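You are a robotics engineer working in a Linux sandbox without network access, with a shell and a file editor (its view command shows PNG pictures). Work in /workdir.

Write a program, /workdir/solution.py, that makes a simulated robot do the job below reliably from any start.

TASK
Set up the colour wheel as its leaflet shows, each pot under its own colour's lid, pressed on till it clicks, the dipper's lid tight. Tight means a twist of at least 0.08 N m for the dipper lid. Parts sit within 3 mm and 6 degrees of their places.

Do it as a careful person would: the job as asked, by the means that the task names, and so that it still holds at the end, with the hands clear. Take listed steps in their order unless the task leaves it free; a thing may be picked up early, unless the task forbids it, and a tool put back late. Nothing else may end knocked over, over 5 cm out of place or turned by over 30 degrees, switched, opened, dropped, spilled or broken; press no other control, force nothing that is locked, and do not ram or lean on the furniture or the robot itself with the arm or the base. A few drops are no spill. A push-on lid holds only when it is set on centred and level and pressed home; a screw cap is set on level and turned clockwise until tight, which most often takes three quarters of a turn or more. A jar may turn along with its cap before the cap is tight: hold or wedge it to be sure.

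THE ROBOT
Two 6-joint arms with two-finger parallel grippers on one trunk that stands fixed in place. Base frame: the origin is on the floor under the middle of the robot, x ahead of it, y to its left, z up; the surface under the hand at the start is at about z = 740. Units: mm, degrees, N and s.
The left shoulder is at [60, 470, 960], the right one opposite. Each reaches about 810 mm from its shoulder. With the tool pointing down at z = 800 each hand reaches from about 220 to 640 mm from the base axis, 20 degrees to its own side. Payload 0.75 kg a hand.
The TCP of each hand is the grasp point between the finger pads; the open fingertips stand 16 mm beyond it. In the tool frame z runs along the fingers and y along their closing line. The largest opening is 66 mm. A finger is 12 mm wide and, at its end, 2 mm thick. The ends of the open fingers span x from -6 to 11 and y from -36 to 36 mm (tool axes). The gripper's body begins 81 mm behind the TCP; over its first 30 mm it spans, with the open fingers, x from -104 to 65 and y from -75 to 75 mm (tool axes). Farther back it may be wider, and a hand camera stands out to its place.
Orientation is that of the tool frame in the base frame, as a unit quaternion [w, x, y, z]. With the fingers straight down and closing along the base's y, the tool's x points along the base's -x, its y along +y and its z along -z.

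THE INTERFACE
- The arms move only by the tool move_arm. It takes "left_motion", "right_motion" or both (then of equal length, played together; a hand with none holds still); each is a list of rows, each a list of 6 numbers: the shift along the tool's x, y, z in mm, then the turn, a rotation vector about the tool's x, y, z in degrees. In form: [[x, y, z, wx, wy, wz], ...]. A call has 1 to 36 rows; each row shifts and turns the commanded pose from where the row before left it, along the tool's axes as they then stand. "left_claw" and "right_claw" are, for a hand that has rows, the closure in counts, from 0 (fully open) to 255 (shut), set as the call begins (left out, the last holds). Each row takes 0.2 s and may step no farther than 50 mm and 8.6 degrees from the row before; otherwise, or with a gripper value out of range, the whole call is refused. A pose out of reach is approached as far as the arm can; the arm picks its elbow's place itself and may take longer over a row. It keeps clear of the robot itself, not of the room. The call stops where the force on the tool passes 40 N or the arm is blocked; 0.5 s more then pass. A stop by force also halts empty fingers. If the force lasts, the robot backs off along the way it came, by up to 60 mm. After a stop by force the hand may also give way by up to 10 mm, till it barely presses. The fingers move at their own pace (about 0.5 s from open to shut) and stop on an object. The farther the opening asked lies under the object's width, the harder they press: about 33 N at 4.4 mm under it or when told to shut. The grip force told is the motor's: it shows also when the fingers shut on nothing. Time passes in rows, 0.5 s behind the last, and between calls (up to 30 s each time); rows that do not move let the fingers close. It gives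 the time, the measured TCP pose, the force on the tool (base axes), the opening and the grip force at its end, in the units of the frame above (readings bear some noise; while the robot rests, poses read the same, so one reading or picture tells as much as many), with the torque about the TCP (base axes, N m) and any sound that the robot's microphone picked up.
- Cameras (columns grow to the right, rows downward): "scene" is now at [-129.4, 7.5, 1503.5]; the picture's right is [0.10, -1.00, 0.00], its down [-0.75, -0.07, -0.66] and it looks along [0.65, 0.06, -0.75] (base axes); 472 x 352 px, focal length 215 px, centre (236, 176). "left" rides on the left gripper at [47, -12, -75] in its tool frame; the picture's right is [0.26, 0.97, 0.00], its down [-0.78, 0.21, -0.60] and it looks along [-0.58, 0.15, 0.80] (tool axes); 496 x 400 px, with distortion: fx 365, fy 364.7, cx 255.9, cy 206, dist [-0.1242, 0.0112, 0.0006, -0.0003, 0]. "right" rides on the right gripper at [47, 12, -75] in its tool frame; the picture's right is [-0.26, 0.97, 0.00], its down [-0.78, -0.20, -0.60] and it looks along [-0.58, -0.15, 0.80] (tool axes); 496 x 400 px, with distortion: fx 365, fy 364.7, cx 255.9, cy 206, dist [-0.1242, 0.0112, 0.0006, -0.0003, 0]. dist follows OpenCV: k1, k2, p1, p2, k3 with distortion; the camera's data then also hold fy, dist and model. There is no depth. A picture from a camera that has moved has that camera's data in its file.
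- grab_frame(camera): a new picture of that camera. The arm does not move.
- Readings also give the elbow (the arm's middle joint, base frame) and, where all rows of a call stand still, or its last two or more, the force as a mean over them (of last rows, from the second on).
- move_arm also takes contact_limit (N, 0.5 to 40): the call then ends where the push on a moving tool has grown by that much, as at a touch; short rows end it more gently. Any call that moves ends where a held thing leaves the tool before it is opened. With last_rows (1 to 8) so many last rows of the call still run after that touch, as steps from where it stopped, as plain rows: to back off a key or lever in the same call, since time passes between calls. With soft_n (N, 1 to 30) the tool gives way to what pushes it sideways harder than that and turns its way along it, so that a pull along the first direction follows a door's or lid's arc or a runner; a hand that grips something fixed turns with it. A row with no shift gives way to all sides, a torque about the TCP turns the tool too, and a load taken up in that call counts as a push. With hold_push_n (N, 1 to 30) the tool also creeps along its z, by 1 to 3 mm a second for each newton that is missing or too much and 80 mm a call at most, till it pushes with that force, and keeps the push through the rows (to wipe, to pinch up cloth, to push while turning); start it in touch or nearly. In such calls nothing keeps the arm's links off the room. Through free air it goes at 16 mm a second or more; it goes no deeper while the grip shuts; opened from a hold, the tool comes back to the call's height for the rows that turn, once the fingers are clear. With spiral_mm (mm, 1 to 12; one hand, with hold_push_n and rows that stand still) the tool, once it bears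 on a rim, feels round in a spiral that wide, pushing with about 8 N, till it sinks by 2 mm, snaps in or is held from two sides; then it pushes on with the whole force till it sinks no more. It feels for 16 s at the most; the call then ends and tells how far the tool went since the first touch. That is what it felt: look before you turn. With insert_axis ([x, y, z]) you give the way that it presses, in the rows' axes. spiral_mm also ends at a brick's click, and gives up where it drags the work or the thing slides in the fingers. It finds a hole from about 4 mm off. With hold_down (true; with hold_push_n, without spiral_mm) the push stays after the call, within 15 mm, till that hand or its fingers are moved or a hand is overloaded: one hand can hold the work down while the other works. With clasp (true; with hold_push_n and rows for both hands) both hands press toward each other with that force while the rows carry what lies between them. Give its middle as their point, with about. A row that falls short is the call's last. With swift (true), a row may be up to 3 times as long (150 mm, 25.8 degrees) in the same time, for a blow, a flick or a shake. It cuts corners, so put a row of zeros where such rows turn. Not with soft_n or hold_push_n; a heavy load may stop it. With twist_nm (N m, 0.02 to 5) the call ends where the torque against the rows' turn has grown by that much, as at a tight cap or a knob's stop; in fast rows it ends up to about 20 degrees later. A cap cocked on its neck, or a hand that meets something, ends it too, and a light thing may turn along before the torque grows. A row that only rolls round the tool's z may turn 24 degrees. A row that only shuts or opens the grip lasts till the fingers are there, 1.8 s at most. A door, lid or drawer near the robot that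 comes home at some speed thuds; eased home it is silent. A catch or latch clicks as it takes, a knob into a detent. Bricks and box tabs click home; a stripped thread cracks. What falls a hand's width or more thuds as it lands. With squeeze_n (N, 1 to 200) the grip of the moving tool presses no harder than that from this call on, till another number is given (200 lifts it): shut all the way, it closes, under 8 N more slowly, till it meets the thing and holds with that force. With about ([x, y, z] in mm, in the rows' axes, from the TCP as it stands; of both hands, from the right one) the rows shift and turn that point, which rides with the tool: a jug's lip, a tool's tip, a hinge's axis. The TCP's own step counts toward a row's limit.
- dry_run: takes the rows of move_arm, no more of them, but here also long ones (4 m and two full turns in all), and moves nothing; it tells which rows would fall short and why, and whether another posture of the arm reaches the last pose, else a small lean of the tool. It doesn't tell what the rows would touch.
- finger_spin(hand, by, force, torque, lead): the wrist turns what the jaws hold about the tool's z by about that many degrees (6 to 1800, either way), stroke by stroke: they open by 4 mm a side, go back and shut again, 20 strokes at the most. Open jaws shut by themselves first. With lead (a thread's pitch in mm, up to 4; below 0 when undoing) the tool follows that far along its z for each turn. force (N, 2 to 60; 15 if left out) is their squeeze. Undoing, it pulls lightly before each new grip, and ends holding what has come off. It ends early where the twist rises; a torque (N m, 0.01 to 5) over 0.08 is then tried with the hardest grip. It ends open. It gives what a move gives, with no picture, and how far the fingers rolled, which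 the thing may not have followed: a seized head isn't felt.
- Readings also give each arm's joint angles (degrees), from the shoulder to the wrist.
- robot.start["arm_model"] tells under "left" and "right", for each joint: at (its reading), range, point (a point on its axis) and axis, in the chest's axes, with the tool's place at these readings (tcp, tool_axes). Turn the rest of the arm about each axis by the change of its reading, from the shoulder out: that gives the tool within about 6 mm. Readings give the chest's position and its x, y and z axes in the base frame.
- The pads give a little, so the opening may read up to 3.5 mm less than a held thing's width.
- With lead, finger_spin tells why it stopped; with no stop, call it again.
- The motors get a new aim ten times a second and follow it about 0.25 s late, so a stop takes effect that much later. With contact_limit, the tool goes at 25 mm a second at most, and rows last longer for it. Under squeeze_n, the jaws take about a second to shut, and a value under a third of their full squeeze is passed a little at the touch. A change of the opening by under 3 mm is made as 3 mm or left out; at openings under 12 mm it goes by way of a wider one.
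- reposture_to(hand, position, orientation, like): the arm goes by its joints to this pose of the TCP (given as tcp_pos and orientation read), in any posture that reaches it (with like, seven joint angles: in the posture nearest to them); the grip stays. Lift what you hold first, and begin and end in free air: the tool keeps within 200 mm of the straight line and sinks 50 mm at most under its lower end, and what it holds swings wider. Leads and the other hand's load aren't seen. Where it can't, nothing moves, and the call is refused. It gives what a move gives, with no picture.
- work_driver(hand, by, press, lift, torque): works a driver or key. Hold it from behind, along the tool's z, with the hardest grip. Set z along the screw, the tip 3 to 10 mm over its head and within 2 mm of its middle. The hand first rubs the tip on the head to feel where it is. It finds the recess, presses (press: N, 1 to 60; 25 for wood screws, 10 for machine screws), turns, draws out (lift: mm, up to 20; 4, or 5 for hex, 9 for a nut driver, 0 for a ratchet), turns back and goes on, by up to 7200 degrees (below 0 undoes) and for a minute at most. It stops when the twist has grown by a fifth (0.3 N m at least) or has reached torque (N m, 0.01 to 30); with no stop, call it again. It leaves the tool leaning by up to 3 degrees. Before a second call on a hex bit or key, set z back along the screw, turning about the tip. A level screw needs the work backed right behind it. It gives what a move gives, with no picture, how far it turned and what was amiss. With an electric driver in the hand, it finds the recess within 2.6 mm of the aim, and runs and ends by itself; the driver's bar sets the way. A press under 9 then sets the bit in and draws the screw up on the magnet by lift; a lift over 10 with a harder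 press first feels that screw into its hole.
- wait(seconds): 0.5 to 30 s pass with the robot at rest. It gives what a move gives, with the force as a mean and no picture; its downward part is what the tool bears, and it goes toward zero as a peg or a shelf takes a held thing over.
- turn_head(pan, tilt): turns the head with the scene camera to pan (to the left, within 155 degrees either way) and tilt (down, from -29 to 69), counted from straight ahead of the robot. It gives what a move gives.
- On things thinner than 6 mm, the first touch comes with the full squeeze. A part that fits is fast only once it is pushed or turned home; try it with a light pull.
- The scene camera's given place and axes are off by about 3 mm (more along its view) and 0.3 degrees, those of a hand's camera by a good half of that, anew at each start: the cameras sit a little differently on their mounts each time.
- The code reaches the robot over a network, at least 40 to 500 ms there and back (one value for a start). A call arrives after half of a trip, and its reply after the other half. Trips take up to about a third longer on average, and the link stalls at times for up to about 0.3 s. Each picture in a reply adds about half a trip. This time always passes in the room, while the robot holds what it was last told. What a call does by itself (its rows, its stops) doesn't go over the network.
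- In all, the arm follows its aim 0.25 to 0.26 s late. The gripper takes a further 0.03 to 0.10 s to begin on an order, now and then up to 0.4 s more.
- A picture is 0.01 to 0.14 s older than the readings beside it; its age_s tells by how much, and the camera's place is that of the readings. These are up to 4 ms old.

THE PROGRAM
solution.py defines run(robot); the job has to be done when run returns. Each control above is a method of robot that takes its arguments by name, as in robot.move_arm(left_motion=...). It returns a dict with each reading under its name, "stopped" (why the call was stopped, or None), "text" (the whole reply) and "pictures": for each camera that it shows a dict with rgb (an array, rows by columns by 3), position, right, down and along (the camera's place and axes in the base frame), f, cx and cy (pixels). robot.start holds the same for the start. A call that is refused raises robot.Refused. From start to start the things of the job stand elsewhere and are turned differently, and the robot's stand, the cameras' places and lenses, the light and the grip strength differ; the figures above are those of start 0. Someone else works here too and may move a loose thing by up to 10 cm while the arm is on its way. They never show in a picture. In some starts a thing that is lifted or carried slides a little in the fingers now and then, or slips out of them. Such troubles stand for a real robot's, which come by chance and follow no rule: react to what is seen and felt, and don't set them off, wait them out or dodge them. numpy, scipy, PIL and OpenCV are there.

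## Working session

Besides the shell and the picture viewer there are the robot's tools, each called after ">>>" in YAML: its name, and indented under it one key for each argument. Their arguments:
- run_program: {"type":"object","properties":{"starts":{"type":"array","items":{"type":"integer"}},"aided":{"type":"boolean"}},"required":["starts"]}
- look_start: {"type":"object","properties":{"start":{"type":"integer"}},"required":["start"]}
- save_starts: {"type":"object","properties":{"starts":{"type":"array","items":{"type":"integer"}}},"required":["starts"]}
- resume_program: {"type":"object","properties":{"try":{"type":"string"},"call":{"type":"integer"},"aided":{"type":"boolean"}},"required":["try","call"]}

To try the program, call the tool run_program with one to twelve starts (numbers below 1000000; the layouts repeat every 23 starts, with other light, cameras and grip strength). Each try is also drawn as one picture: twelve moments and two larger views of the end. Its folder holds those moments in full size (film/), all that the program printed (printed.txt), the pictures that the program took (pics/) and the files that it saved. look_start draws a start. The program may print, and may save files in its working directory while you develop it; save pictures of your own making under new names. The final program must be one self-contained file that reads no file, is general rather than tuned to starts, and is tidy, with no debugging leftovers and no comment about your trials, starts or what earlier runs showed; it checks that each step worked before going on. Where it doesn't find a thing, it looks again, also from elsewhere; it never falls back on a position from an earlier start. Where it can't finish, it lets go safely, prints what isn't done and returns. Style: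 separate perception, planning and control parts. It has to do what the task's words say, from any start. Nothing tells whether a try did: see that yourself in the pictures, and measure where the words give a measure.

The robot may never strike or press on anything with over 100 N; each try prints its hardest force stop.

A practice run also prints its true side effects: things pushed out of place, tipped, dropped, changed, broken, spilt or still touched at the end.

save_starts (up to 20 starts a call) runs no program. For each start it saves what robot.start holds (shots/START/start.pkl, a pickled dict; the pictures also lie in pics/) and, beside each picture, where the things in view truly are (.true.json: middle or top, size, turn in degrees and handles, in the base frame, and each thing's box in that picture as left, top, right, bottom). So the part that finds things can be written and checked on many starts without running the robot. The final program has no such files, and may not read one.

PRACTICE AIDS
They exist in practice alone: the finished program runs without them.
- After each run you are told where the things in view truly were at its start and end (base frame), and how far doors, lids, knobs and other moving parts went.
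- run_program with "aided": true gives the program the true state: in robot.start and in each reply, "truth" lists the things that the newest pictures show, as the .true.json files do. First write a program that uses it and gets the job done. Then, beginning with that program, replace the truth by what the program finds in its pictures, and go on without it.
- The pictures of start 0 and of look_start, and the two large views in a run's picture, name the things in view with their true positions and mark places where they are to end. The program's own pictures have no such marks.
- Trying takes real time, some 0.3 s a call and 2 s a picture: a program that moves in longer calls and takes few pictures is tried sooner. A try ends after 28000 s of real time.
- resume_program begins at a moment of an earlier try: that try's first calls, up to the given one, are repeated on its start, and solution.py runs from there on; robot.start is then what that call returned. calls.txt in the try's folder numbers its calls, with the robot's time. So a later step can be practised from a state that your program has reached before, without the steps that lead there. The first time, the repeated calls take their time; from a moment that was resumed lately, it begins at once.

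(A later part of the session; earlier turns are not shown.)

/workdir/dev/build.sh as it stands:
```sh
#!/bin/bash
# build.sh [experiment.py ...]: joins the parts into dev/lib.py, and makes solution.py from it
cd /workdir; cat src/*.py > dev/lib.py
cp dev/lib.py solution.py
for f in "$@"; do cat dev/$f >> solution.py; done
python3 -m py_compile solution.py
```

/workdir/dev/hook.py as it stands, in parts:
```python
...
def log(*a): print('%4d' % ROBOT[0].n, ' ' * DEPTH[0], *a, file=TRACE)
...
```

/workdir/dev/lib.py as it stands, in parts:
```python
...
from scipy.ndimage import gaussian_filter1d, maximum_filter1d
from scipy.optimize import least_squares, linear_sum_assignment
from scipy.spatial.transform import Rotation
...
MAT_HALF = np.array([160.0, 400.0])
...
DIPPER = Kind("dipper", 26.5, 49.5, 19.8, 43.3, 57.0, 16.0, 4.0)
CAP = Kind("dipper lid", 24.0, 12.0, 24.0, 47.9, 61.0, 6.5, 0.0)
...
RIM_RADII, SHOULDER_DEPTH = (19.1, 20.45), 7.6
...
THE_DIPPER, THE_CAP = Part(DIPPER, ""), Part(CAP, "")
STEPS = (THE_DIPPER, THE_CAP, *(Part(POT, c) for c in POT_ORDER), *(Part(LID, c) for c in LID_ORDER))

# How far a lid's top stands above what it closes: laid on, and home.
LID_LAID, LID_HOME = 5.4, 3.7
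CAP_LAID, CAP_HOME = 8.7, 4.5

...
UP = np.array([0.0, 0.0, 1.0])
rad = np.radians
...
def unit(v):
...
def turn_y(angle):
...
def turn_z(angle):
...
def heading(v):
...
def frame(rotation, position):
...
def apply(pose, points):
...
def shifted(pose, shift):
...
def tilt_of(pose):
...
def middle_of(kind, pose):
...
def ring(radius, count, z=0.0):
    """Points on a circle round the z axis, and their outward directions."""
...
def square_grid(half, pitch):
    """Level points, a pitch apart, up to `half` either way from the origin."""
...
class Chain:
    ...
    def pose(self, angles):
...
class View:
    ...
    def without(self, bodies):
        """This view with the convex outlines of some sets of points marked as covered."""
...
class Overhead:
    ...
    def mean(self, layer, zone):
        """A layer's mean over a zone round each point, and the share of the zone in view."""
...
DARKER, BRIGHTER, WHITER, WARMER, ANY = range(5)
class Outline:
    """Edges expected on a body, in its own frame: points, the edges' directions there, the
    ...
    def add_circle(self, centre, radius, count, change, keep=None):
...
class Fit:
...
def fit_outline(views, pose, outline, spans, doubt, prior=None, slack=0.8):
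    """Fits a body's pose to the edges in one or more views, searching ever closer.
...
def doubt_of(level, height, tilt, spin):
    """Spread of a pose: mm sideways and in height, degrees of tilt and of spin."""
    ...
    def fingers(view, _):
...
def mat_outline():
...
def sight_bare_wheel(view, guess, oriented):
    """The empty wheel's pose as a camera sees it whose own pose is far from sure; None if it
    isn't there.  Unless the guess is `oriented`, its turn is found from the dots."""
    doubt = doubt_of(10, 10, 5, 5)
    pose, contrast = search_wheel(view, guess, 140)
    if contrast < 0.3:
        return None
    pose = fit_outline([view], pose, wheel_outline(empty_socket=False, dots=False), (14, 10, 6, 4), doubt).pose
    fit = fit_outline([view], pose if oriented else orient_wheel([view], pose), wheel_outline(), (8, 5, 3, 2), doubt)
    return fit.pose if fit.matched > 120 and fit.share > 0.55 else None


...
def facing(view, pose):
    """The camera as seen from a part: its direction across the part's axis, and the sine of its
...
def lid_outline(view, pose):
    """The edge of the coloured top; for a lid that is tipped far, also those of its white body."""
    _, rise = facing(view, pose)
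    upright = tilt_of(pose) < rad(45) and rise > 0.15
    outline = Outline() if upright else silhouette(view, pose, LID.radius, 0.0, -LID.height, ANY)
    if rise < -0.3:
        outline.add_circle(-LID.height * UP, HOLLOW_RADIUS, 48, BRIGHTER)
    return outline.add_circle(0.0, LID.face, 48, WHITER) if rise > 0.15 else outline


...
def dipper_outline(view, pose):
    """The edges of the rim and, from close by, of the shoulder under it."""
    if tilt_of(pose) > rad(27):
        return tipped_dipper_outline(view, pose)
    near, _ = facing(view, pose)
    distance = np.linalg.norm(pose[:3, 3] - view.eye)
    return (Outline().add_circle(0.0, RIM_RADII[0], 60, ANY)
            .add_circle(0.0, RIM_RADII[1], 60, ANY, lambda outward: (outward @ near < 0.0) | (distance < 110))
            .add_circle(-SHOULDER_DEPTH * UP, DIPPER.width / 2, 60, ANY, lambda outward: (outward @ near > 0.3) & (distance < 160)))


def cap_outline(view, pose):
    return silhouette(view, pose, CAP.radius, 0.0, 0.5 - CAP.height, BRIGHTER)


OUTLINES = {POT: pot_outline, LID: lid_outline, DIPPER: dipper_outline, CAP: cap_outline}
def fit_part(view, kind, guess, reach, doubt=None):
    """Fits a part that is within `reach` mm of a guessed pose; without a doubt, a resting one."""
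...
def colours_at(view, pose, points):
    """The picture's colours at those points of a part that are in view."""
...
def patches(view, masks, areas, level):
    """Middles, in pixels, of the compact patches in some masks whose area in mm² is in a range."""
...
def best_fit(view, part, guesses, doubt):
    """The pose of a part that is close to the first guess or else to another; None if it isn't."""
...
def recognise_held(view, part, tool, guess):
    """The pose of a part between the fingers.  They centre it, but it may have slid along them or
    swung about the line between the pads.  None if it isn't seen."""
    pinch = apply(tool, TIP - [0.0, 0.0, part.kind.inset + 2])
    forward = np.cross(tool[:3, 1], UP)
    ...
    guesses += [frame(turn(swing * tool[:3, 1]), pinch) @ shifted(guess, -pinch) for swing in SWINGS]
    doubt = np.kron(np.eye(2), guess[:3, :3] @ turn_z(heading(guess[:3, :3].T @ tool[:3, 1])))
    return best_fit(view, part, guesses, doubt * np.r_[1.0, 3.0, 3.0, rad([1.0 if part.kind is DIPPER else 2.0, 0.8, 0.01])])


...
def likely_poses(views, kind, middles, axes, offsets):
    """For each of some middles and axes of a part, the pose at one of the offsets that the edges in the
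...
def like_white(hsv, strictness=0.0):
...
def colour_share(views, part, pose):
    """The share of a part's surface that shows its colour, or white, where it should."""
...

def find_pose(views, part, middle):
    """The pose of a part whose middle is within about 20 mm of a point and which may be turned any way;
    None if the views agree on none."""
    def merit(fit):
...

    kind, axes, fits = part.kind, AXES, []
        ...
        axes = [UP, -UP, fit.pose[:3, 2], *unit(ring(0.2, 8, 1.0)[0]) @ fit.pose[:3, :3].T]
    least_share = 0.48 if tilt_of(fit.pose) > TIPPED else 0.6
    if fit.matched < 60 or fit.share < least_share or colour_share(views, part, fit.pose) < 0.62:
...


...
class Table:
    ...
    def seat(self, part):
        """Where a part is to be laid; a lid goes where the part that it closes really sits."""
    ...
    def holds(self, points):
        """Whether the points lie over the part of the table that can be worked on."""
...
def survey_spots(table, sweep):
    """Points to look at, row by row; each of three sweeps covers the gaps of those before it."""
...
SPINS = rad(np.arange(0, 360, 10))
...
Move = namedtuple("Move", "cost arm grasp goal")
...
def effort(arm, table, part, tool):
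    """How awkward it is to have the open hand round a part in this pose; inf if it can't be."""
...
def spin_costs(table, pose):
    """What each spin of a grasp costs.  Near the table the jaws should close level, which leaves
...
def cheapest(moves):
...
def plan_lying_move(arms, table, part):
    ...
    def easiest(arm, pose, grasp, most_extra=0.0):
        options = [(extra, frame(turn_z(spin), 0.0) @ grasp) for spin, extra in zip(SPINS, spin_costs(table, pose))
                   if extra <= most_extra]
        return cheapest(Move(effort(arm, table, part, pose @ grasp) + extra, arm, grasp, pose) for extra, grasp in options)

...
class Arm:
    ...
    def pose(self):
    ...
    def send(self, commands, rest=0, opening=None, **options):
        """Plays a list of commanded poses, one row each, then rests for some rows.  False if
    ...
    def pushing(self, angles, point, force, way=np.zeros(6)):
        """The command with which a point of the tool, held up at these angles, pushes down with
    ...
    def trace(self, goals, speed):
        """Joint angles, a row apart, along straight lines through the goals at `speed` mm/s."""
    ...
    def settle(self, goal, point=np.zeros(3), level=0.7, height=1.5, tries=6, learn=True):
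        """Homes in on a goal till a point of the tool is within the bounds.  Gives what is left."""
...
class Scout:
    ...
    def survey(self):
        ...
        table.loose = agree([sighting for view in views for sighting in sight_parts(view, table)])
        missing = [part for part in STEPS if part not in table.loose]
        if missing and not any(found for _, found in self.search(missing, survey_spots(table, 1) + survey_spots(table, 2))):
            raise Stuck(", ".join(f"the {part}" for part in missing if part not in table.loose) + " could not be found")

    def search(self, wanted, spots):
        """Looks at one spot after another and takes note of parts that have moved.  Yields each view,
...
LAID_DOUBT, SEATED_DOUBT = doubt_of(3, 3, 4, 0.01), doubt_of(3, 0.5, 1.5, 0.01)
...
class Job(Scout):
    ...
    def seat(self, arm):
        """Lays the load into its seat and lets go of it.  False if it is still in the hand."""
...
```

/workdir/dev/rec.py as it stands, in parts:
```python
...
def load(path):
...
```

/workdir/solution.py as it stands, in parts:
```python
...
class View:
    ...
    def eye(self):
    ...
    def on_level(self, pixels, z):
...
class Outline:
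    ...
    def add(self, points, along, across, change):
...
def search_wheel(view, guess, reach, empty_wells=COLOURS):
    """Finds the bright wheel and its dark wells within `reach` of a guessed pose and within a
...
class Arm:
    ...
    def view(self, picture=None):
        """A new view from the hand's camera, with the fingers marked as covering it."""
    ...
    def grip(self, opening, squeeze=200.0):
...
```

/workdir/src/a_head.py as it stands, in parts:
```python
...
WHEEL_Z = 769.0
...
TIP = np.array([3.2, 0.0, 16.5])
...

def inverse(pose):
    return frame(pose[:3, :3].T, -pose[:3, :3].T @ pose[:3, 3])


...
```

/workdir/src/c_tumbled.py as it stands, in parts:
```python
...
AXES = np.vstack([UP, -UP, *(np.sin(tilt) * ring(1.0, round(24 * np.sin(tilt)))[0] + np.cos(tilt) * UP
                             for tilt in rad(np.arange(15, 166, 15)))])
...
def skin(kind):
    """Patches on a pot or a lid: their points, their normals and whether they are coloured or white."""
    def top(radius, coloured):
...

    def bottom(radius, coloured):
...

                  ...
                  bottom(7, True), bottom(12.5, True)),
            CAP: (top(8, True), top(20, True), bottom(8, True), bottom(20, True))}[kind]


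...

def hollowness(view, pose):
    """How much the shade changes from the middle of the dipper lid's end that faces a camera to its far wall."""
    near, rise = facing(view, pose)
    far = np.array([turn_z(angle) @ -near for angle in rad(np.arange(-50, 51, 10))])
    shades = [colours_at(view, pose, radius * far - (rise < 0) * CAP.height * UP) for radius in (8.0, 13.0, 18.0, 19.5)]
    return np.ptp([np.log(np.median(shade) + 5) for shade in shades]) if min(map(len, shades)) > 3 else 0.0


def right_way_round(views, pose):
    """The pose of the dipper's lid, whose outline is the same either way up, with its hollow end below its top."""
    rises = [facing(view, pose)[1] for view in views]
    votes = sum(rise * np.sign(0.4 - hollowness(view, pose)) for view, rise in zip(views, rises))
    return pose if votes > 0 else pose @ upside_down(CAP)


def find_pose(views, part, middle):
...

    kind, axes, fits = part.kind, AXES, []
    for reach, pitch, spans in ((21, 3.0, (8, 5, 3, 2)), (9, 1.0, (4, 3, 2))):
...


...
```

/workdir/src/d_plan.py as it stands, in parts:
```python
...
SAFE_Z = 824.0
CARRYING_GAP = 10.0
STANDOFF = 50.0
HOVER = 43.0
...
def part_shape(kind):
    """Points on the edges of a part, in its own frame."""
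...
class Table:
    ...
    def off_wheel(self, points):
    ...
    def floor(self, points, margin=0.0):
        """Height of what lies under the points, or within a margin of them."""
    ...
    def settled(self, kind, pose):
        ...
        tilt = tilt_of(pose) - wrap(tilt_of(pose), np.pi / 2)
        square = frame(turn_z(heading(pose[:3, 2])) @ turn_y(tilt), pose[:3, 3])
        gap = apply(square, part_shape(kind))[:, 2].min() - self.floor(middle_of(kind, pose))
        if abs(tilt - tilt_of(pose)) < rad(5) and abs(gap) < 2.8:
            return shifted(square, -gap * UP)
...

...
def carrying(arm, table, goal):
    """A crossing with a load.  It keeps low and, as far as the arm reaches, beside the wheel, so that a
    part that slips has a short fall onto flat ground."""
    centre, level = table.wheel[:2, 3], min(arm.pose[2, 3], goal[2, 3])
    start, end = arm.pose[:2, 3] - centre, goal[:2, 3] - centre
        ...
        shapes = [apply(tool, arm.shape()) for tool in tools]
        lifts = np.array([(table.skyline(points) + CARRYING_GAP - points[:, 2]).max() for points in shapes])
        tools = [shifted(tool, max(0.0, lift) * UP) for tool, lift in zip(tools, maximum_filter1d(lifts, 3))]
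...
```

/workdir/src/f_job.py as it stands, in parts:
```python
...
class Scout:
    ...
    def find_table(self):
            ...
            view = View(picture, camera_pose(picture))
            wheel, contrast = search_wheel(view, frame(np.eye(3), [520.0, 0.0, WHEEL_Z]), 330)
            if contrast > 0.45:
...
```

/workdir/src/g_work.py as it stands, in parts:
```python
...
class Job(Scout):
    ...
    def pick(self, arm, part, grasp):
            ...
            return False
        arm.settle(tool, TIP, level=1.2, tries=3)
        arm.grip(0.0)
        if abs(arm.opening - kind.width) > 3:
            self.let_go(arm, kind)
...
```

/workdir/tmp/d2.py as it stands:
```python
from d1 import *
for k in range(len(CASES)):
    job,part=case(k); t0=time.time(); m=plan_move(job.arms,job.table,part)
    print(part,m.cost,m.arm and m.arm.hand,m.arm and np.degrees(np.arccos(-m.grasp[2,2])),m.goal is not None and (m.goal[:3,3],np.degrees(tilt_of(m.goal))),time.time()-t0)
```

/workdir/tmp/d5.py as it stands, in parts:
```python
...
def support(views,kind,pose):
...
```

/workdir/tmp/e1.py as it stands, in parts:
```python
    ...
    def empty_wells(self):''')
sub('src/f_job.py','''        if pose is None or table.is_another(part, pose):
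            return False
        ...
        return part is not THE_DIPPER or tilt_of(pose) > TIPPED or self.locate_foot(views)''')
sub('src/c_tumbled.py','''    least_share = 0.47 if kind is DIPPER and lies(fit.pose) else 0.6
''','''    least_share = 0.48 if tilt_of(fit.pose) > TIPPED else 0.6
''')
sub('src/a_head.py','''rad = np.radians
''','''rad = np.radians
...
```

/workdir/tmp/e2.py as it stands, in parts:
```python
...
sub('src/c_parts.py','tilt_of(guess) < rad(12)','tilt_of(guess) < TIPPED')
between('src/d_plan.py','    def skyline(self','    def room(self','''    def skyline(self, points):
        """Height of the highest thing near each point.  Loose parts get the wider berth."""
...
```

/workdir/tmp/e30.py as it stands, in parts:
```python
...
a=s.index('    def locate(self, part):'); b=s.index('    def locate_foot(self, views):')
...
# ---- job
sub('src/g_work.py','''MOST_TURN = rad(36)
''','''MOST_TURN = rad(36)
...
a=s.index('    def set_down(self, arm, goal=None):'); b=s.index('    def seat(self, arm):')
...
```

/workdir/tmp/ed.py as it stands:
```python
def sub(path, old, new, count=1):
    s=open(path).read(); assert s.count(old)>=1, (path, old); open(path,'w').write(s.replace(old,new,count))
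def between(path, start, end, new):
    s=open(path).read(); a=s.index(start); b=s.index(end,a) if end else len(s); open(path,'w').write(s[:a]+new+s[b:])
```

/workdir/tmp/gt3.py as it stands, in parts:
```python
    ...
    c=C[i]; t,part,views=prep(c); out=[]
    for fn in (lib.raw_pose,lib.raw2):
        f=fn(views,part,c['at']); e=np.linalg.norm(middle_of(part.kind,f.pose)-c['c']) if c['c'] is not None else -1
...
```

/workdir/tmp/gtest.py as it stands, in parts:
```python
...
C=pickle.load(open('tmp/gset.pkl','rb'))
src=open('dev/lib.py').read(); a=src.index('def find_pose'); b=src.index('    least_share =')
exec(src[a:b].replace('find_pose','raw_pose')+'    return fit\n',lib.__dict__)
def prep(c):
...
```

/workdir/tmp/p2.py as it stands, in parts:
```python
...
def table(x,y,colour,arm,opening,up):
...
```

```bash
cd /workdir && cat >> tmp/d5.py <<'EOF'
print('true heading',np.degrees(heading(f.pose[:3,2])))
import lib
src=open('dev/lib.py').read(); a=src.index('def find_pose'); b=src.index('    least_share =')
exec(src[a:b].replace('find_pose','raw_pose')+'    return fit\n',lib.__dict__)
fit=lib.raw_pose(V,THE_CAP,np.array([556.3,-305.4,776]))
axes = [fit.pose[:3, 2], *unit(ring(0.2, 8, 1.0)[0]) @ fit.pose[:3, :3].T]
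d=lambda p:(middle_of(CAP,p),round(np.degrees(tilt_of(p))),round(np.degrees(heading(p[:3,2]))))
for g in likely_poses(V,CAP,[middle_of(CAP,fit.pose)],axes,offs):
    f=fit_outline(V,g,OUTLINES[CAP],(4,3,2),doubt_of(4,4,10,10),slack=1.2); print(d(g),round(float(support(V,CAP,g)),2),d(f.pose),f.matched,round(f.share,2),round(colour_share(V,THE_CAP,f.pose),2))
EOF
python3 tmp/d5.py | tail -10
```

```text
true heading 119.62754046837493
(array([ 553.47, -305.01,  775.28]), 81, 123) 0.46 (array([ 553.57, -304.65,  775.43]), 82, 124) 107 0.51 0.95
(array([ 553.47, -307.01,  777.28]), 91, 118) 0.49 (array([ 553.74, -306.53,  776.53]), 90, 120) 173 0.82 0.0
(array([ 552.47, -305.01,  777.28]), 85, 112) 0.34 (array([ 552.42, -305.36,  777.3 ]), 86, 115) 121 0.58 0.0
(array([ 554.47, -308.01,  777.28]), 70, 128) 0.33 (array([ 553.53, -307.35,  778.28]), 75, 127) 103 0.49 0.97
(array([ 552.47, -306.01,  778.28]), 77, 134) 0.31 (array([ 552.58, -305.87,  778.64]), 79, 131) 98 0.47 0.96
(array([ 551.47, -304.01,  778.28]), 85, 133) 0.3 (array([ 552.08, -303.81,  777.85]), 86, 131) 90 0.43 0.75
(array([ 555.47, -307.01,  773.28]), 91, 127) 0.28 (array([ 554.03, -306.61,  775.95]), 90, 120) 158 0.75 0.0
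(array([ 552.47, -306.01,  779.28]), 70, 119) 0.28 (array([ 552.73, -306.22,  778.52]), 73, 119) 81 0.39 0.96
(array([ 550.47, -303.01,  780.28]), 76, 112) 0.24 (array([ 551.36, -303.3 ,  778.63]), 79, 116) 83 0.4 0.96
```

```bash
cd /workdir && cat > tmp/e3.py <<'EOF'
from ed import *
f='src/c_tumbled.py'
sub(f,'''            CAP: (top(8, True), top(20, True), bottom(8, True), bottom(20, True))}[kind]''','''            CAP: (top(8, True), top(20, True), (*ring(CAP.radius, 12, -6.0), True),
                  bottom(8, True), bottom(20, True))}[kind]''')
sub(f,'"""Patches on a pot or a lid:','"""Patches on a pot or on either kind of lid:')
between(f,'def hollowness','def right_way_round','''def hollowness(view, pose):
    """How much darker than the rest the darkest part is of the dipper lid's end that faces a camera."""
    end = -CAP.height * (facing(view, pose)[1] < 0)
    shades = colours_at(view, pose, np.vstack([ring(radius, 24, end)[0] for radius in (6.0, 11.0, 15.0, 18.0)]))
    return np.ptp(np.log(np.percentile(shades.mean(1), (8, 60)) + 5)) if len(shades) > 10 else 0.0


''')
sub(f,'np.sign(0.4 - hollowness','np.sign(0.3 - hollowness')
between(f,'    kind, axes, fits = part.kind, AXES, []','    least_share =','''    def fits_near(centre, axes, reach, pitch, spans):
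        level = square_grid(reach, pitch).reshape(-1, 3)
        offsets = np.vstack([level + rise * UP for rise in np.arange(-reach, reach + 1, pitch)])
        axes = [axis for axis in axes if kind is not DIPPER or axis[2] > -0.3]
        fits = [fit_outline(views, guess, OUTLINES[kind], spans, doubt_of(4, 4, 10, 10), slack=1.2)
                for rank, guess in enumerate(likely_poses(views, kind, [centre], axes, offsets))
                if rank < 14 or abs(guess[2, 2]) > 0.99]
        return sorted(fits, key=merit, reverse=True)

    def refined(rough):
        axes = [UP, -UP, rough.pose[:3, 2], *unit(ring(0.2, 8, 1.0)[0]) @ rough.pose[:3, :3].T]
        return max(rough, fits_near(middle_of(kind, rough.pose), axes, 9, 1.0, (4, 3, 2))[0], key=merit)

    kind = part.kind
    fit = max(map(refined, fits_near(middle, AXES, 21, 3.0, (8, 5, 3, 2))[:3]), key=merit)
''')
sub('src/d_plan.py','''        square = frame(turn_z(heading(pose[:3, 2])) @ turn_y(tilt), pose[:3, 3])
        gap = apply(square, part_shape(kind))[:, 2].min() - self.floor(middle_of(kind, pose))
        if abs(tilt - tilt_of(pose)) < rad(5) and abs(gap) < 2.8:''','''        rotation, middle = turn_z(heading(pose[:3, 2])) @ turn_y(tilt), middle_of(kind, pose)
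        square = frame(rotation, middle + kind.height / 2 * rotation[:, 2])
        gap = apply(square, part_shape(kind))[:, 2].min() - self.floor(middle)
        if abs(tilt - tilt_of(pose)) < rad(5 if self.off_wheel(middle) < 0 else 10) and abs(gap) < 2.8:''')
sub('src/d_plan.py','CARRYING_GAP = 10.0\n','')
sub('src/d_plan.py','''    part that slips has a short fall onto flat ground."""
    centre, level''','''    part that slips has a short fall onto flat ground, where it is just clear of the fingers."""
    gap = arm.load.kind.depth + arm.load.kind.inset + 3
    centre, level''')
sub('src/d_plan.py','+ CARRYING_GAP -','+ gap -')
EOF
python3 tmp/e3.py && dev/build.sh hook.py x_drop.py && cat > tmp/gt4.py <<'EOF'
from gtest import *
sel=[8,14,18,30,134,189,239,298,338,153,166,220,265,286,299,308,340,341,389,393,429,430,138]
for i in sel[int(sys.argv[1])::2]:
    c=C[i]; t,part,views=prep(c); t0=time.time()
    f=lib.raw_pose(views,part,c['at']); e=np.linalg.norm(middle_of(part.kind,f.pose)-c['c']) if c['c'] is not None else -1
    print(i,c['run'][-2:],c['n'],part,'T%d'%c['tilt'],'e%.0f t%.0f m%d s%.2f c%.2f'%(e,np.degrees(tilt_of(f.pose)),f.matched,f.share,colour_share(views,part,f.pose)),'%.0fs'%(time.time()-t0),
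      *(['%.2f/%.2f'%(facing(v,f.pose)[1],hollowness(v,f.pose)) for v in views]+[round(np.degrees(tilt_of(right_way_round(views,f.pose)))),round(np.degrees(heading(right_way_round(views,f.pose)[:3,2])))] if part is THE_CAP else []))
EOF
(python3 tmp/gt4.py 0 > tmp/f0.txt 2>&1 & python3 tmp/gt4.py 1 > tmp/f1.txt 2>&1; wait); cat tmp/f0.txt tmp/f1.txt | sort -n -u
python3 - <<'EOF'
import re,glob,numpy as np
R=[]
for f in glob.glob('/workdir/runs/03[3-6]*/trace.txt'):
    L=open(f).read().split('\n')
    for i,l in enumerate(L):
        m=re.search(r'< pick (.*) = (True|False)',l)
        if m:
            for k in (1,2):
                s=re.search(r'< settle.*= \[(.*?)\]',L[i-k])
                if s: R.append((np.linalg.norm(np.array(s[1].split(),float)),m[2],f[14:25],l[:40],s[1])); break
R.sort(reverse=True); print(len(R)); [print(r) for r in R[:12]]
EOF
```

```text
8 23 226 dipper lid T-1 e-1 t179 m156 s0.87 c0.99 10s -0.79/0.05 -0.84/0.08 -0.85/0.03 1 -135
14 23 398 red pot T90 e1 t87 m125 s0.69 c0.96 8s
18 23 524 yellow pot T90 e1 t91 m206 s0.75 c0.77 8s
30 24 166 dipper lid T-1 e-1 t16 m147 s0.70 c0.97 9s 0.59/0.05 0.47/0.06 0.33/0.08 16 3
134 25 206 dipper lid T-1 e-1 t176 m146 s0.81 c0.99 8s -0.81/0.84 -0.85/0.82 -0.84/1.41 176 -7
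138 25 364 pink pot T82 e2 t74 m99 s0.55 c0.95 7s
153 25 1452 blue pot T90 e4 t87 m134 s0.74 c0.99 7s
166 26 618 orange pot T90 e1 t89 m137 s0.76 c0.99 6s
189 28 145 dipper lid T-1 e-1 t178 m143 s0.79 c0.99 8s -0.90/0.04 -0.91/0.04 -0.92/0.05 2 -136
220 34 277 dipper T23 e8 t19 m239 s0.59 c1.00 10s
239 50 210 dipper lid T-1 e-1 t179 m147 s0.82 c0.99 8s -0.76/0.14 -0.83/0.03 -0.83/0.12 1 -140
265 50 766 orange pot T90 e0 t87 m129 s0.72 c0.99 7s
286 50 1530 yellow lid T180 e1 t176 m275 s0.83 c0.98 12s
298 52 281 dipper lid T-1 e-1 t1 m147 s0.82 c0.99 12s 0.78/1.02 0.84/0.83 0.84/0.84 179 26
299 52 302 dipper lid T-1 e-1 t90 m175 s0.83 c0.92 8s 0.40/0.04 0.20/0.05 -0.10/0.40 90 120
308 52 721 teal pot T90 e2 t91 m150 s0.83 c0.99 6s
338 54 279 dipper lid T-1 e-1 t2 m158 s0.88 c0.99 8s 0.86/0.04 0.88/0.02 0.87/0.12 2 117
340 54 398 pink pot T90 e2 t92 m165 s0.72 c0.99 7s
341 54 425 pink pot T90 e4 t88 m129 s0.72 c0.99 7s
389 55 184 dipper lid T-1 e-1 t47 m119 s0.59 c0.98 9s 0.33/0.04 0.54/0.03 0.77/0.05 47 -70
393 55 530 green pot T180 e2 t170 m140 s0.78 c0.99 6s
429 66 277 pink pot T48 e4 t48 m161 s0.71 c0.99 7s
430 66 285 pink pot T48 e12 t168 m137 s0.57 c0.87 8s
866
(np.float64(8.812491134747315), 'False', '036_start54', '1220    < pick R pink lid [ -0.2  -1.3 -', '-3.8 -0.9 -7.9')
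(np.float64(6.1278054799414114), 'True', '035_start24', ' 640    < pick L orange pot [-0.3  0.2  ', ' 2.1 -1.7  5.5')
(np.float64(6.070420084310475), 'True', '035_start28', ' 791    < pick L purple lid [-0.4  0.1 1', '-1.5  1.8 -5.6')
(np.float64(5.435071296680476), 'True', '034_start24', '1024    < pick L blue lid [ 0.7 -1.2 10.', '-2.3  2.  -4.5')
(np.float64(4.669047011971501), 'True', '036_start66', ' 388    < pick R orange pot [-5.7 -3.3  ', '1.  1.2 4.4')
(np.float64(3.8379682124790975), 'True', '033_start42', ' 208    < pick R dipper lid [-1.8 -0.3 1', '-0.5 -3.8 -0.2')
(np.float64(3.7161808352124095), 'True', '033_start32', ' 248    < pick L red pot [ 2.8 -1.6  2. ', '-1.6  1.5 -3. ')
(np.float64(3.6742346141747673), 'True', '033_start32', ' 297    < pick L orange pot [-4.3  3.6  ', ' 1.1 -0.2  3.5')
(np.float64(3.5397740040855714), 'True', '034_start23', '1019    < pick R red pot [-0.2 -0.3  2.8', '-1.8  2.3  2. ')
(np.float64(3.438022687534217), 'True', '034_start28', '1171    < pick R purple lid [-1.6 -0.9 1', ' 0.1 -0.5  3.4')
(np.float64(3.2310988842807022), 'True', '033_start57', '  90   < pick R orange pot [-8.1 -6.8  2', '-0.   1.2  3. ')
(np.float64(3.165438358268883), 'True', '035_start24', '1254    < pick L green lid [-0.9  1.6 10', '-0.5  3.1 -0.4')
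```

```bash
cd /workdir && cat > tmp/e4.py <<'EOF'
from ed import *
sub('src/g_work.py','''        arm.settle(tool, TIP, level=1.2, tries=3)
        arm.grip(0.0)
        if abs(arm.opening - kind.width) > 3:''','''        if np.linalg.norm(arm.settle(tool, TIP, level=1.2, tries=3)) < 7:
            arm.grip(0.0)
        if abs(arm.opening - kind.width) > 3:''')
sub('src/f_job.py','search_wheel(view, frame(np.eye(3), [520.0, 0.0, WHEEL_Z]), 330)','search_wheel(view, upright(view.on_level(view.centre, WHEEL_Z)), 330)')
sub('src/a_head.py','''def inverse(pose):''','''def upright(position):
    return frame(np.eye(3), position)


def inverse(pose):''')
import glob
for f in glob.glob('src/*.py'):
    s=open(f).read()
    s=s.replace('frame(np.eye(3), ','upright(').replace('    return upright(position)','    return frame(np.eye(3), position)')
    open(f,'w').write(s)
EOF
python3 tmp/e4.py && dev/build.sh && python3 - <<'EOF'
import ast,re,collections
s=open('/workdir/solution.py').read(); t=ast.parse(s)
names=set()
for n in ast.walk(t):
    if isinstance(n,(ast.FunctionDef,ast.ClassDef)): names.add(n.name)
    if isinstance(n,ast.Name) and isinstance(n.ctx,ast.Store): names.add(n.id)
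    if isinstance(n,ast.alias): names.add(n.asname or n.name)
    if isinstance(n,ast.arg): names.add(n.arg)
    if isinstance(n,ast.Attribute) and isinstance(n.ctx,ast.Store): names.add(n.attr)
print([n for n in names if len(re.findall(r'\b'+n+r'\b',s))<2])
print(collections.Counter(len(l)//10*10 for l in s.split('\n') if len(l)>=100))
for f in ast.walk(t):
    if isinstance(f,ast.FunctionDef):
        st={n.id for n in ast.walk(f) if isinstance(n,ast.Name) and isinstance(n.ctx,ast.Store)}|{a.arg for a in f.args.args}
        ld={n.id for n in ast.walk(f) if isinstance(n,ast.Name) and isinstance(n.ctx,ast.Load)}
        if st-ld-{'_','self'}: print(f.name,st-ld-{'_','self'})
        if 'upright' in st: print('shadow',f.name)
EOF
awk 'length>120 {print FILENAME":"FNR": "$0}' src/*.py
```

```text
['__str__', 'linear_sum_assignment', 'LID_HOME']
Counter({100: 100, 110: 68, 120: 16, 130: 4})
shadow lid_outline
src/b_view.py:287:         outline.add(outward * np.r_[MAT_HALF, 0.0] + np.arange(-spread, spread, 12)[:, None] * along, along, outward, WARMER)
src/c_parts.py:88:             .add_circle(-SHOULDER_DEPTH * UP, DIPPER.width / 2, 60, ANY, lambda outward: (outward @ near > 0.3) & (distance < 160)))
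src/c_parts.py:176:         _, _, stats, middles = cv2.connectedComponentsWithStats((mask & (view.open > 0)).astype(np.uint8), connectivity=4)
src/c_parts.py:317:         [likely] = likely_poses([view], DIPPER, [middle_of(DIPPER, guess)], [guess[:3, 2]], square_grid(8, 0.5).reshape(-1, 3))
src/c_parts.py:328:     guesses = [shifted(guess, ahead * forward - slide * UP) for ahead in (0.0, 3.0, -3.0, 6.0, -6.0) for slide in (0.0, 3.0, 6.0, 9.0)]
src/c_parts.py:331:     return best_fit(view, part, guesses, doubt * np.r_[1.0, 3.0, 3.0, rad([1.0 if part.kind is DIPPER else 2.0, 0.8, 0.01])])
src/c_tumbled.py:126:         poses = likely_poses([view], DIPPER, middles[table.holds(middles)], ring(1.0, 36)[0], square_grid(20, 2.0).reshape(-1, 3))
src/c_tumbled.py:133:         pixels += patches(view.without(others), [like_white(hsv, strictness) for strictness in np.linspace(1, 0, 9)], areas, WHEEL_Z)
src/d_plan.py:200:         xs, ys = (np.interp(np.linspace(0, lengths[-1], len(rotations)), lengths, values) for values in (centre + corners).T)
src/d_plan.py:353:         return cheapest(Move(effort(arm, table, part, pose @ grasp) + extra, arm, grasp, pose) for extra, grasp in options)
src/d_plan.py:369:     return cheapest(take._replace(cost=take.cost + easiest(take.arm, later.goal, grasp).cost + later.cost, goal=later.goal)
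src/f_job.py:140:         table.mat = fit_outline(views, table.mat, mat_outline(), (24, 12, 6, 3), doubt_of(8, 0.1, 0.02, 1.5), slack=1.5).pose
src/f_job.py:143:         if missing and not any(found for _, found in self.search(missing, survey_spots(table, 1) + survey_spots(table, 2))):
src/f_job.py:201:         """Looks in close views for a part that may rest near a point at any height and tilt.  False if it isn't there."""
src/g_work.py:241:             pose = fit_part(view, part.kind, frame(seat[:3, :3], np.r_[pose[:2, 3], seat[2, 3]]), 2.0, SEATED_DOUBT).pose
src/g_work.py:274:                 if not arm.send([arm.pushing(angles, corner, force - less) for less in (4, 2, 0)]) or "snap" in arm.heard:
```

```bash
cd /workdir && cat > tmp/e5.py <<'EOF'
from ed import *
A,B,C,T,D,E,F,G=['src/'+n+'.py' for n in 'a_head b_view c_parts c_tumbled d_plan e_arm f_job g_work'.split()]
sub(A,'import least_squares, linear_sum_assignment','import least_squares')
sub(A,'''# How far a lid's top stands above what it closes: laid on, and home.
LID_LAID, LID_HOME = 5.4, 3.7
CAP_LAID, CAP_HOME = 8.7, 4.5''','''# How far a lid's top stands above what it closes when it is laid on, and the dipper's when it is screwed home.
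LID_LAID, CAP_LAID, CAP_HOME = 5.4, 8.7, 4.5''')
sub(B,'''        outline.add(outward * np.r_[MAT_HALF, 0.0] + np.arange(-spread, spread, 12)[:, None] * along, along, outward, WARMER)''',
'''        points = outward * np.r_[MAT_HALF, 0.0] + np.arange(-spread, spread, 12)[:, None] * along
        outline.add(points, along, outward, WARMER)''')
sub(C,'''    upright = tilt_of(pose) < rad(45) and rise > 0.15
    outline = Outline() if upright else''','''    standing = tilt_of(pose) < rad(45) and rise > 0.15
    outline = Outline() if standing else''')
between(C,'    return (Outline().add_circle(0.0, RIM_RADII[0], 60, ANY)','def cap_outline','''    outline = Outline().add_circle(0.0, RIM_RADII[0], 60, ANY)
    outline.add_circle(0.0, RIM_RADII[1], 60, ANY, lambda outward: (outward @ near < 0.0) | (distance < 110))
    if distance < 160:
        outline.add_circle(-SHOULDER_DEPTH * UP, DIPPER.width / 2, 60, ANY, lambda outward: outward @ near > 0.3)
    return outline


''')
sub(C,'''        _, _, stats, middles = cv2.connectedComponentsWithStats((mask & (view.open > 0)).astype(np.uint8), connectivity=4)''',
'''        _, _, stats, middles = cv2.connectedComponentsWithStats(np.uint8(mask & (view.open > 0)), connectivity=4)''')
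sub(C,'''        [likely] = likely_poses([view], DIPPER, [middle_of(DIPPER, guess)], [guess[:3, 2]], square_grid(8, 0.5).reshape(-1, 3))''',
'''        offsets = square_grid(8, 0.5).reshape(-1, 3)
        [likely] = likely_poses([view], DIPPER, [middle_of(DIPPER, guess)], [guess[:3, 2]], offsets)''')
sub(C,'''    guesses = [shifted(guess, ahead * forward - slide * UP) for ahead in (0.0, 3.0, -3.0, 6.0, -6.0) for slide in (0.0, 3.0, 6.0, 9.0)]''',
'''    guesses = [shifted(guess, ahead * forward - slide * UP) for ahead in (0, 3, -3, 6, -6) for slide in (0, 3, 6, 9)]''')
sub(C,'''    doubt = np.kron(np.eye(2), guess[:3, :3] @ turn_z(heading(guess[:3, :3].T @ tool[:3, 1])))
    return best_fit(view, part, guesses, doubt * np.r_[1.0, 3.0, 3.0, rad([1.0 if part.kind is DIPPER else 2.0, 0.8, 0.01])])''',
'''    axes = guess[:3, :3] @ turn_z(heading(guess[:3, :3].T @ tool[:3, 1]))
    spreads = np.r_[1.0, 3.0, 3.0, rad([1.0 if part.kind is DIPPER else 2.0, 0.8, 0.01])]
    return best_fit(view, part, guesses, np.kron(np.eye(2), axes) * spreads)''')
sub(T,'''        poses = likely_poses([view], DIPPER, middles[table.holds(middles)], ring(1.0, 36)[0], square_grid(20, 2.0).reshape(-1, 3))''',
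'''        offsets = square_grid(20, 2.0).reshape(-1, 3)
        poses = likely_poses([view], DIPPER, middles[table.holds(middles)], ring(1.0, 36)[0], offsets)''')
sub(T,'''        pixels += patches(view.without(others), [like_white(hsv, strictness) for strictness in np.linspace(1, 0, 9)], areas, WHEEL_Z)''',
'''        whites = [like_white(hsv, strictness) for strictness in np.linspace(1, 0, 9)]
        pixels += patches(view.without(others), whites, areas, WHEEL_Z)''')
sub(D,'''        xs, ys = (np.interp(np.linspace(0, lengths[-1], len(rotations)), lengths, values) for values in (centre + corners).T)''',
'''        stations = np.linspace(0, lengths[-1], len(rotations))
        xs, ys = (np.interp(stations, lengths, values) for values in (centre + corners).T)''')
sub(D,'''        options = [(extra, frame(turn_z(spin), 0.0) @ grasp) for spin, extra in zip(SPINS, spin_costs(table, pose))
                   if extra <= most_extra]
        return cheapest(Move(effort(arm, table, part, pose @ grasp) + extra, arm, grasp, pose) for extra, grasp in options)''',
'''        grasps = [frame(turn_z(spin), 0.0) @ grasp for spin in SPINS]
        return cheapest(Move(effort(arm, table, part, pose @ grasp) + extra, arm, grasp, pose)
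                        for grasp, extra in zip(grasps, spin_costs(table, pose)) if extra <= most_extra)''')
sub(D,'''    return cheapest(take._replace(cost=take.cost + easiest(take.arm, later.goal, grasp).cost + later.cost, goal=later.goal)
                    for take, grasp in takes if take.arm for later in next_moves)''',
'''    return cheapest(Move(take.cost + easiest(take.arm, later.goal, grasp).cost + later.cost,
                         take.arm, take.grasp, later.goal)
                    for take, grasp in takes if take.arm for later in next_moves)''')
sub(F,'''        table.mat = fit_outline(views, table.mat, mat_outline(), (24, 12, 6, 3), doubt_of(8, 0.1, 0.02, 1.5), slack=1.5).pose''',
'''        doubt = doubt_of(8, 0.1, 0.02, 1.5)
        table.mat = fit_outline(views, table.mat, mat_outline(), (24, 12, 6, 3), doubt, slack=1.5).pose''')
sub(F,'''        missing = [part for part in STEPS if part not in table.loose]
        if missing and not any(found for _, found in self.search(missing, survey_spots(table, 1) + survey_spots(table, 2))):''',
'''        missing, gaps = [part for part in STEPS if part not in table.loose], survey_spots(table, 1) + survey_spots(table, 2)
        if missing and not any(found for _, found in self.search(missing, gaps)):''')
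sub(F,'''        missing, gaps = [part for part in STEPS if part not in table.loose], survey_spots(table, 1) + survey_spots(table, 2)
''','''        missing = [part for part in STEPS if part not in table.loose]
        gaps = survey_spots(table, 1) + survey_spots(table, 2)
''')
sub(F,'"""Looks in close views for a part that may rest near a point at any height and tilt.  False if it isn\'t there."""','"""Looks in close views for a part that may rest near a point in any way.  False if it isn\'t there."""')
sub(G,'''            pose = fit_part(view, part.kind, frame(seat[:3, :3], np.r_[pose[:2, 3], seat[2, 3]]), 2.0, SEATED_DOUBT).pose''',
'''            guess = frame(seat[:3, :3], np.r_[pose[:2, 3], seat[2, 3]])
            pose = fit_part(view, part.kind, guess, 2.0, SEATED_DOUBT).pose''')
sub(G,'''                if not arm.send([arm.pushing(angles, corner, force - less) for less in (4, 2, 0)]) or "snap" in arm.heard:
                    break''','''                ramp = [arm.pushing(angles, corner, force - less) for less in (4, 2, 0)]
                if not arm.send(ramp) or "snap" in arm.heard:
                    break''')
EOF
python3 tmp/e5.py && awk 'length>120 {print FILENAME":"FNR": "$0}' src/*.py; dev/build.sh hook.py; python3 tmp/d2.py; cat tmp/sum.py | head -40
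```

```text
pink pot 22.69658701242626 left 90.00000000000001 (array([345.35,  99.76, 755.  ]), np.float64(90.0)) 2.7870659828186035
yellow pot 17.0415886444721 left 89.99999999999999 (array([555.9 , 259.03, 767.  ]), np.float64(90.0)) 0.9878389835357666
orange lid 12.28151445596145 right 27.00000000000001 False 0.1188666820526123
yellow pot 18.466813114378688 left 89.99999999999999 (array([551.62, 260.94, 767.  ]), np.float64(90.0)) 0.8328428268432617
import sys,re
def summ(run,parts=None):
    cur=None; out=[]
    for l in open('runs/%s/trace.txt'%run):
        n=l[:5].strip(); s=l[5:].strip()
        if s.startswith('> install'): out.append('\n%s %s:'%(n,s[10:]))
        elif s.startswith('plan'):
            m=re.search(r'Move\((\S+) (\S+) lean (\S+) goal (\S+)',s); out.append('P(%s,%s,%s%s)'%(m[1],m[2],m[3],'' if m[4].startswith('None') else ',via'))
        elif s.startswith('< lower'): out.append('low %s'%s.split('= ')[1])
        elif s.startswith('< wiggle'): out.append('WIG %s'%s.split('= ')[1])
        elif s.startswith('< settle') and 0: out.append(s.split('= ')[1])
        elif s.startswith('< stroke'): out.append('s'+s.split('= ')[1][0])
        elif s.startswith('!!'): out.append('!'+' '.join(s.split()[2:5])[:30].replace('None ','').split('[')[0])
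        elif re.match(r'< (pick|insert|inspect|check_seat|press|screw|seat|locate|review)',s) and s.endswith('False'): out.append(s.split()[1].upper()+'-NO')
        elif re.match(r'[<>] (find_wheel|make_room|drag_wheel|turn_over|review)',s) and not (s[0]=='<' and 'find_wheel' not in s): out.append(s.split()[1].upper())
        elif s.startswith('< triangulate'): out.append('TRI'+('-NO' if '= None' in s else ''))
        elif s.startswith('SLIP') or s.startswith('note'): out.append(s)
        elif 'Traceback' in l: out.append('CRASH')
    text=' '.join(out).replace('!stopped in row ','').replace('!snap','')
    if BRIEF: text='\n'.join(l for l in text.split('\n') if re.search('NO|SLIP|CRASH|TRI|DRAG|TURN|ROOM|note|!|.FIND',l) or l.count('low')>1+l.count('via'))
    print(run,text)
BRIEF=sys.argv[1]=='-b'
for r in sys.argv[1+BRIEF:]: summ(r.replace('runs/',''))
```

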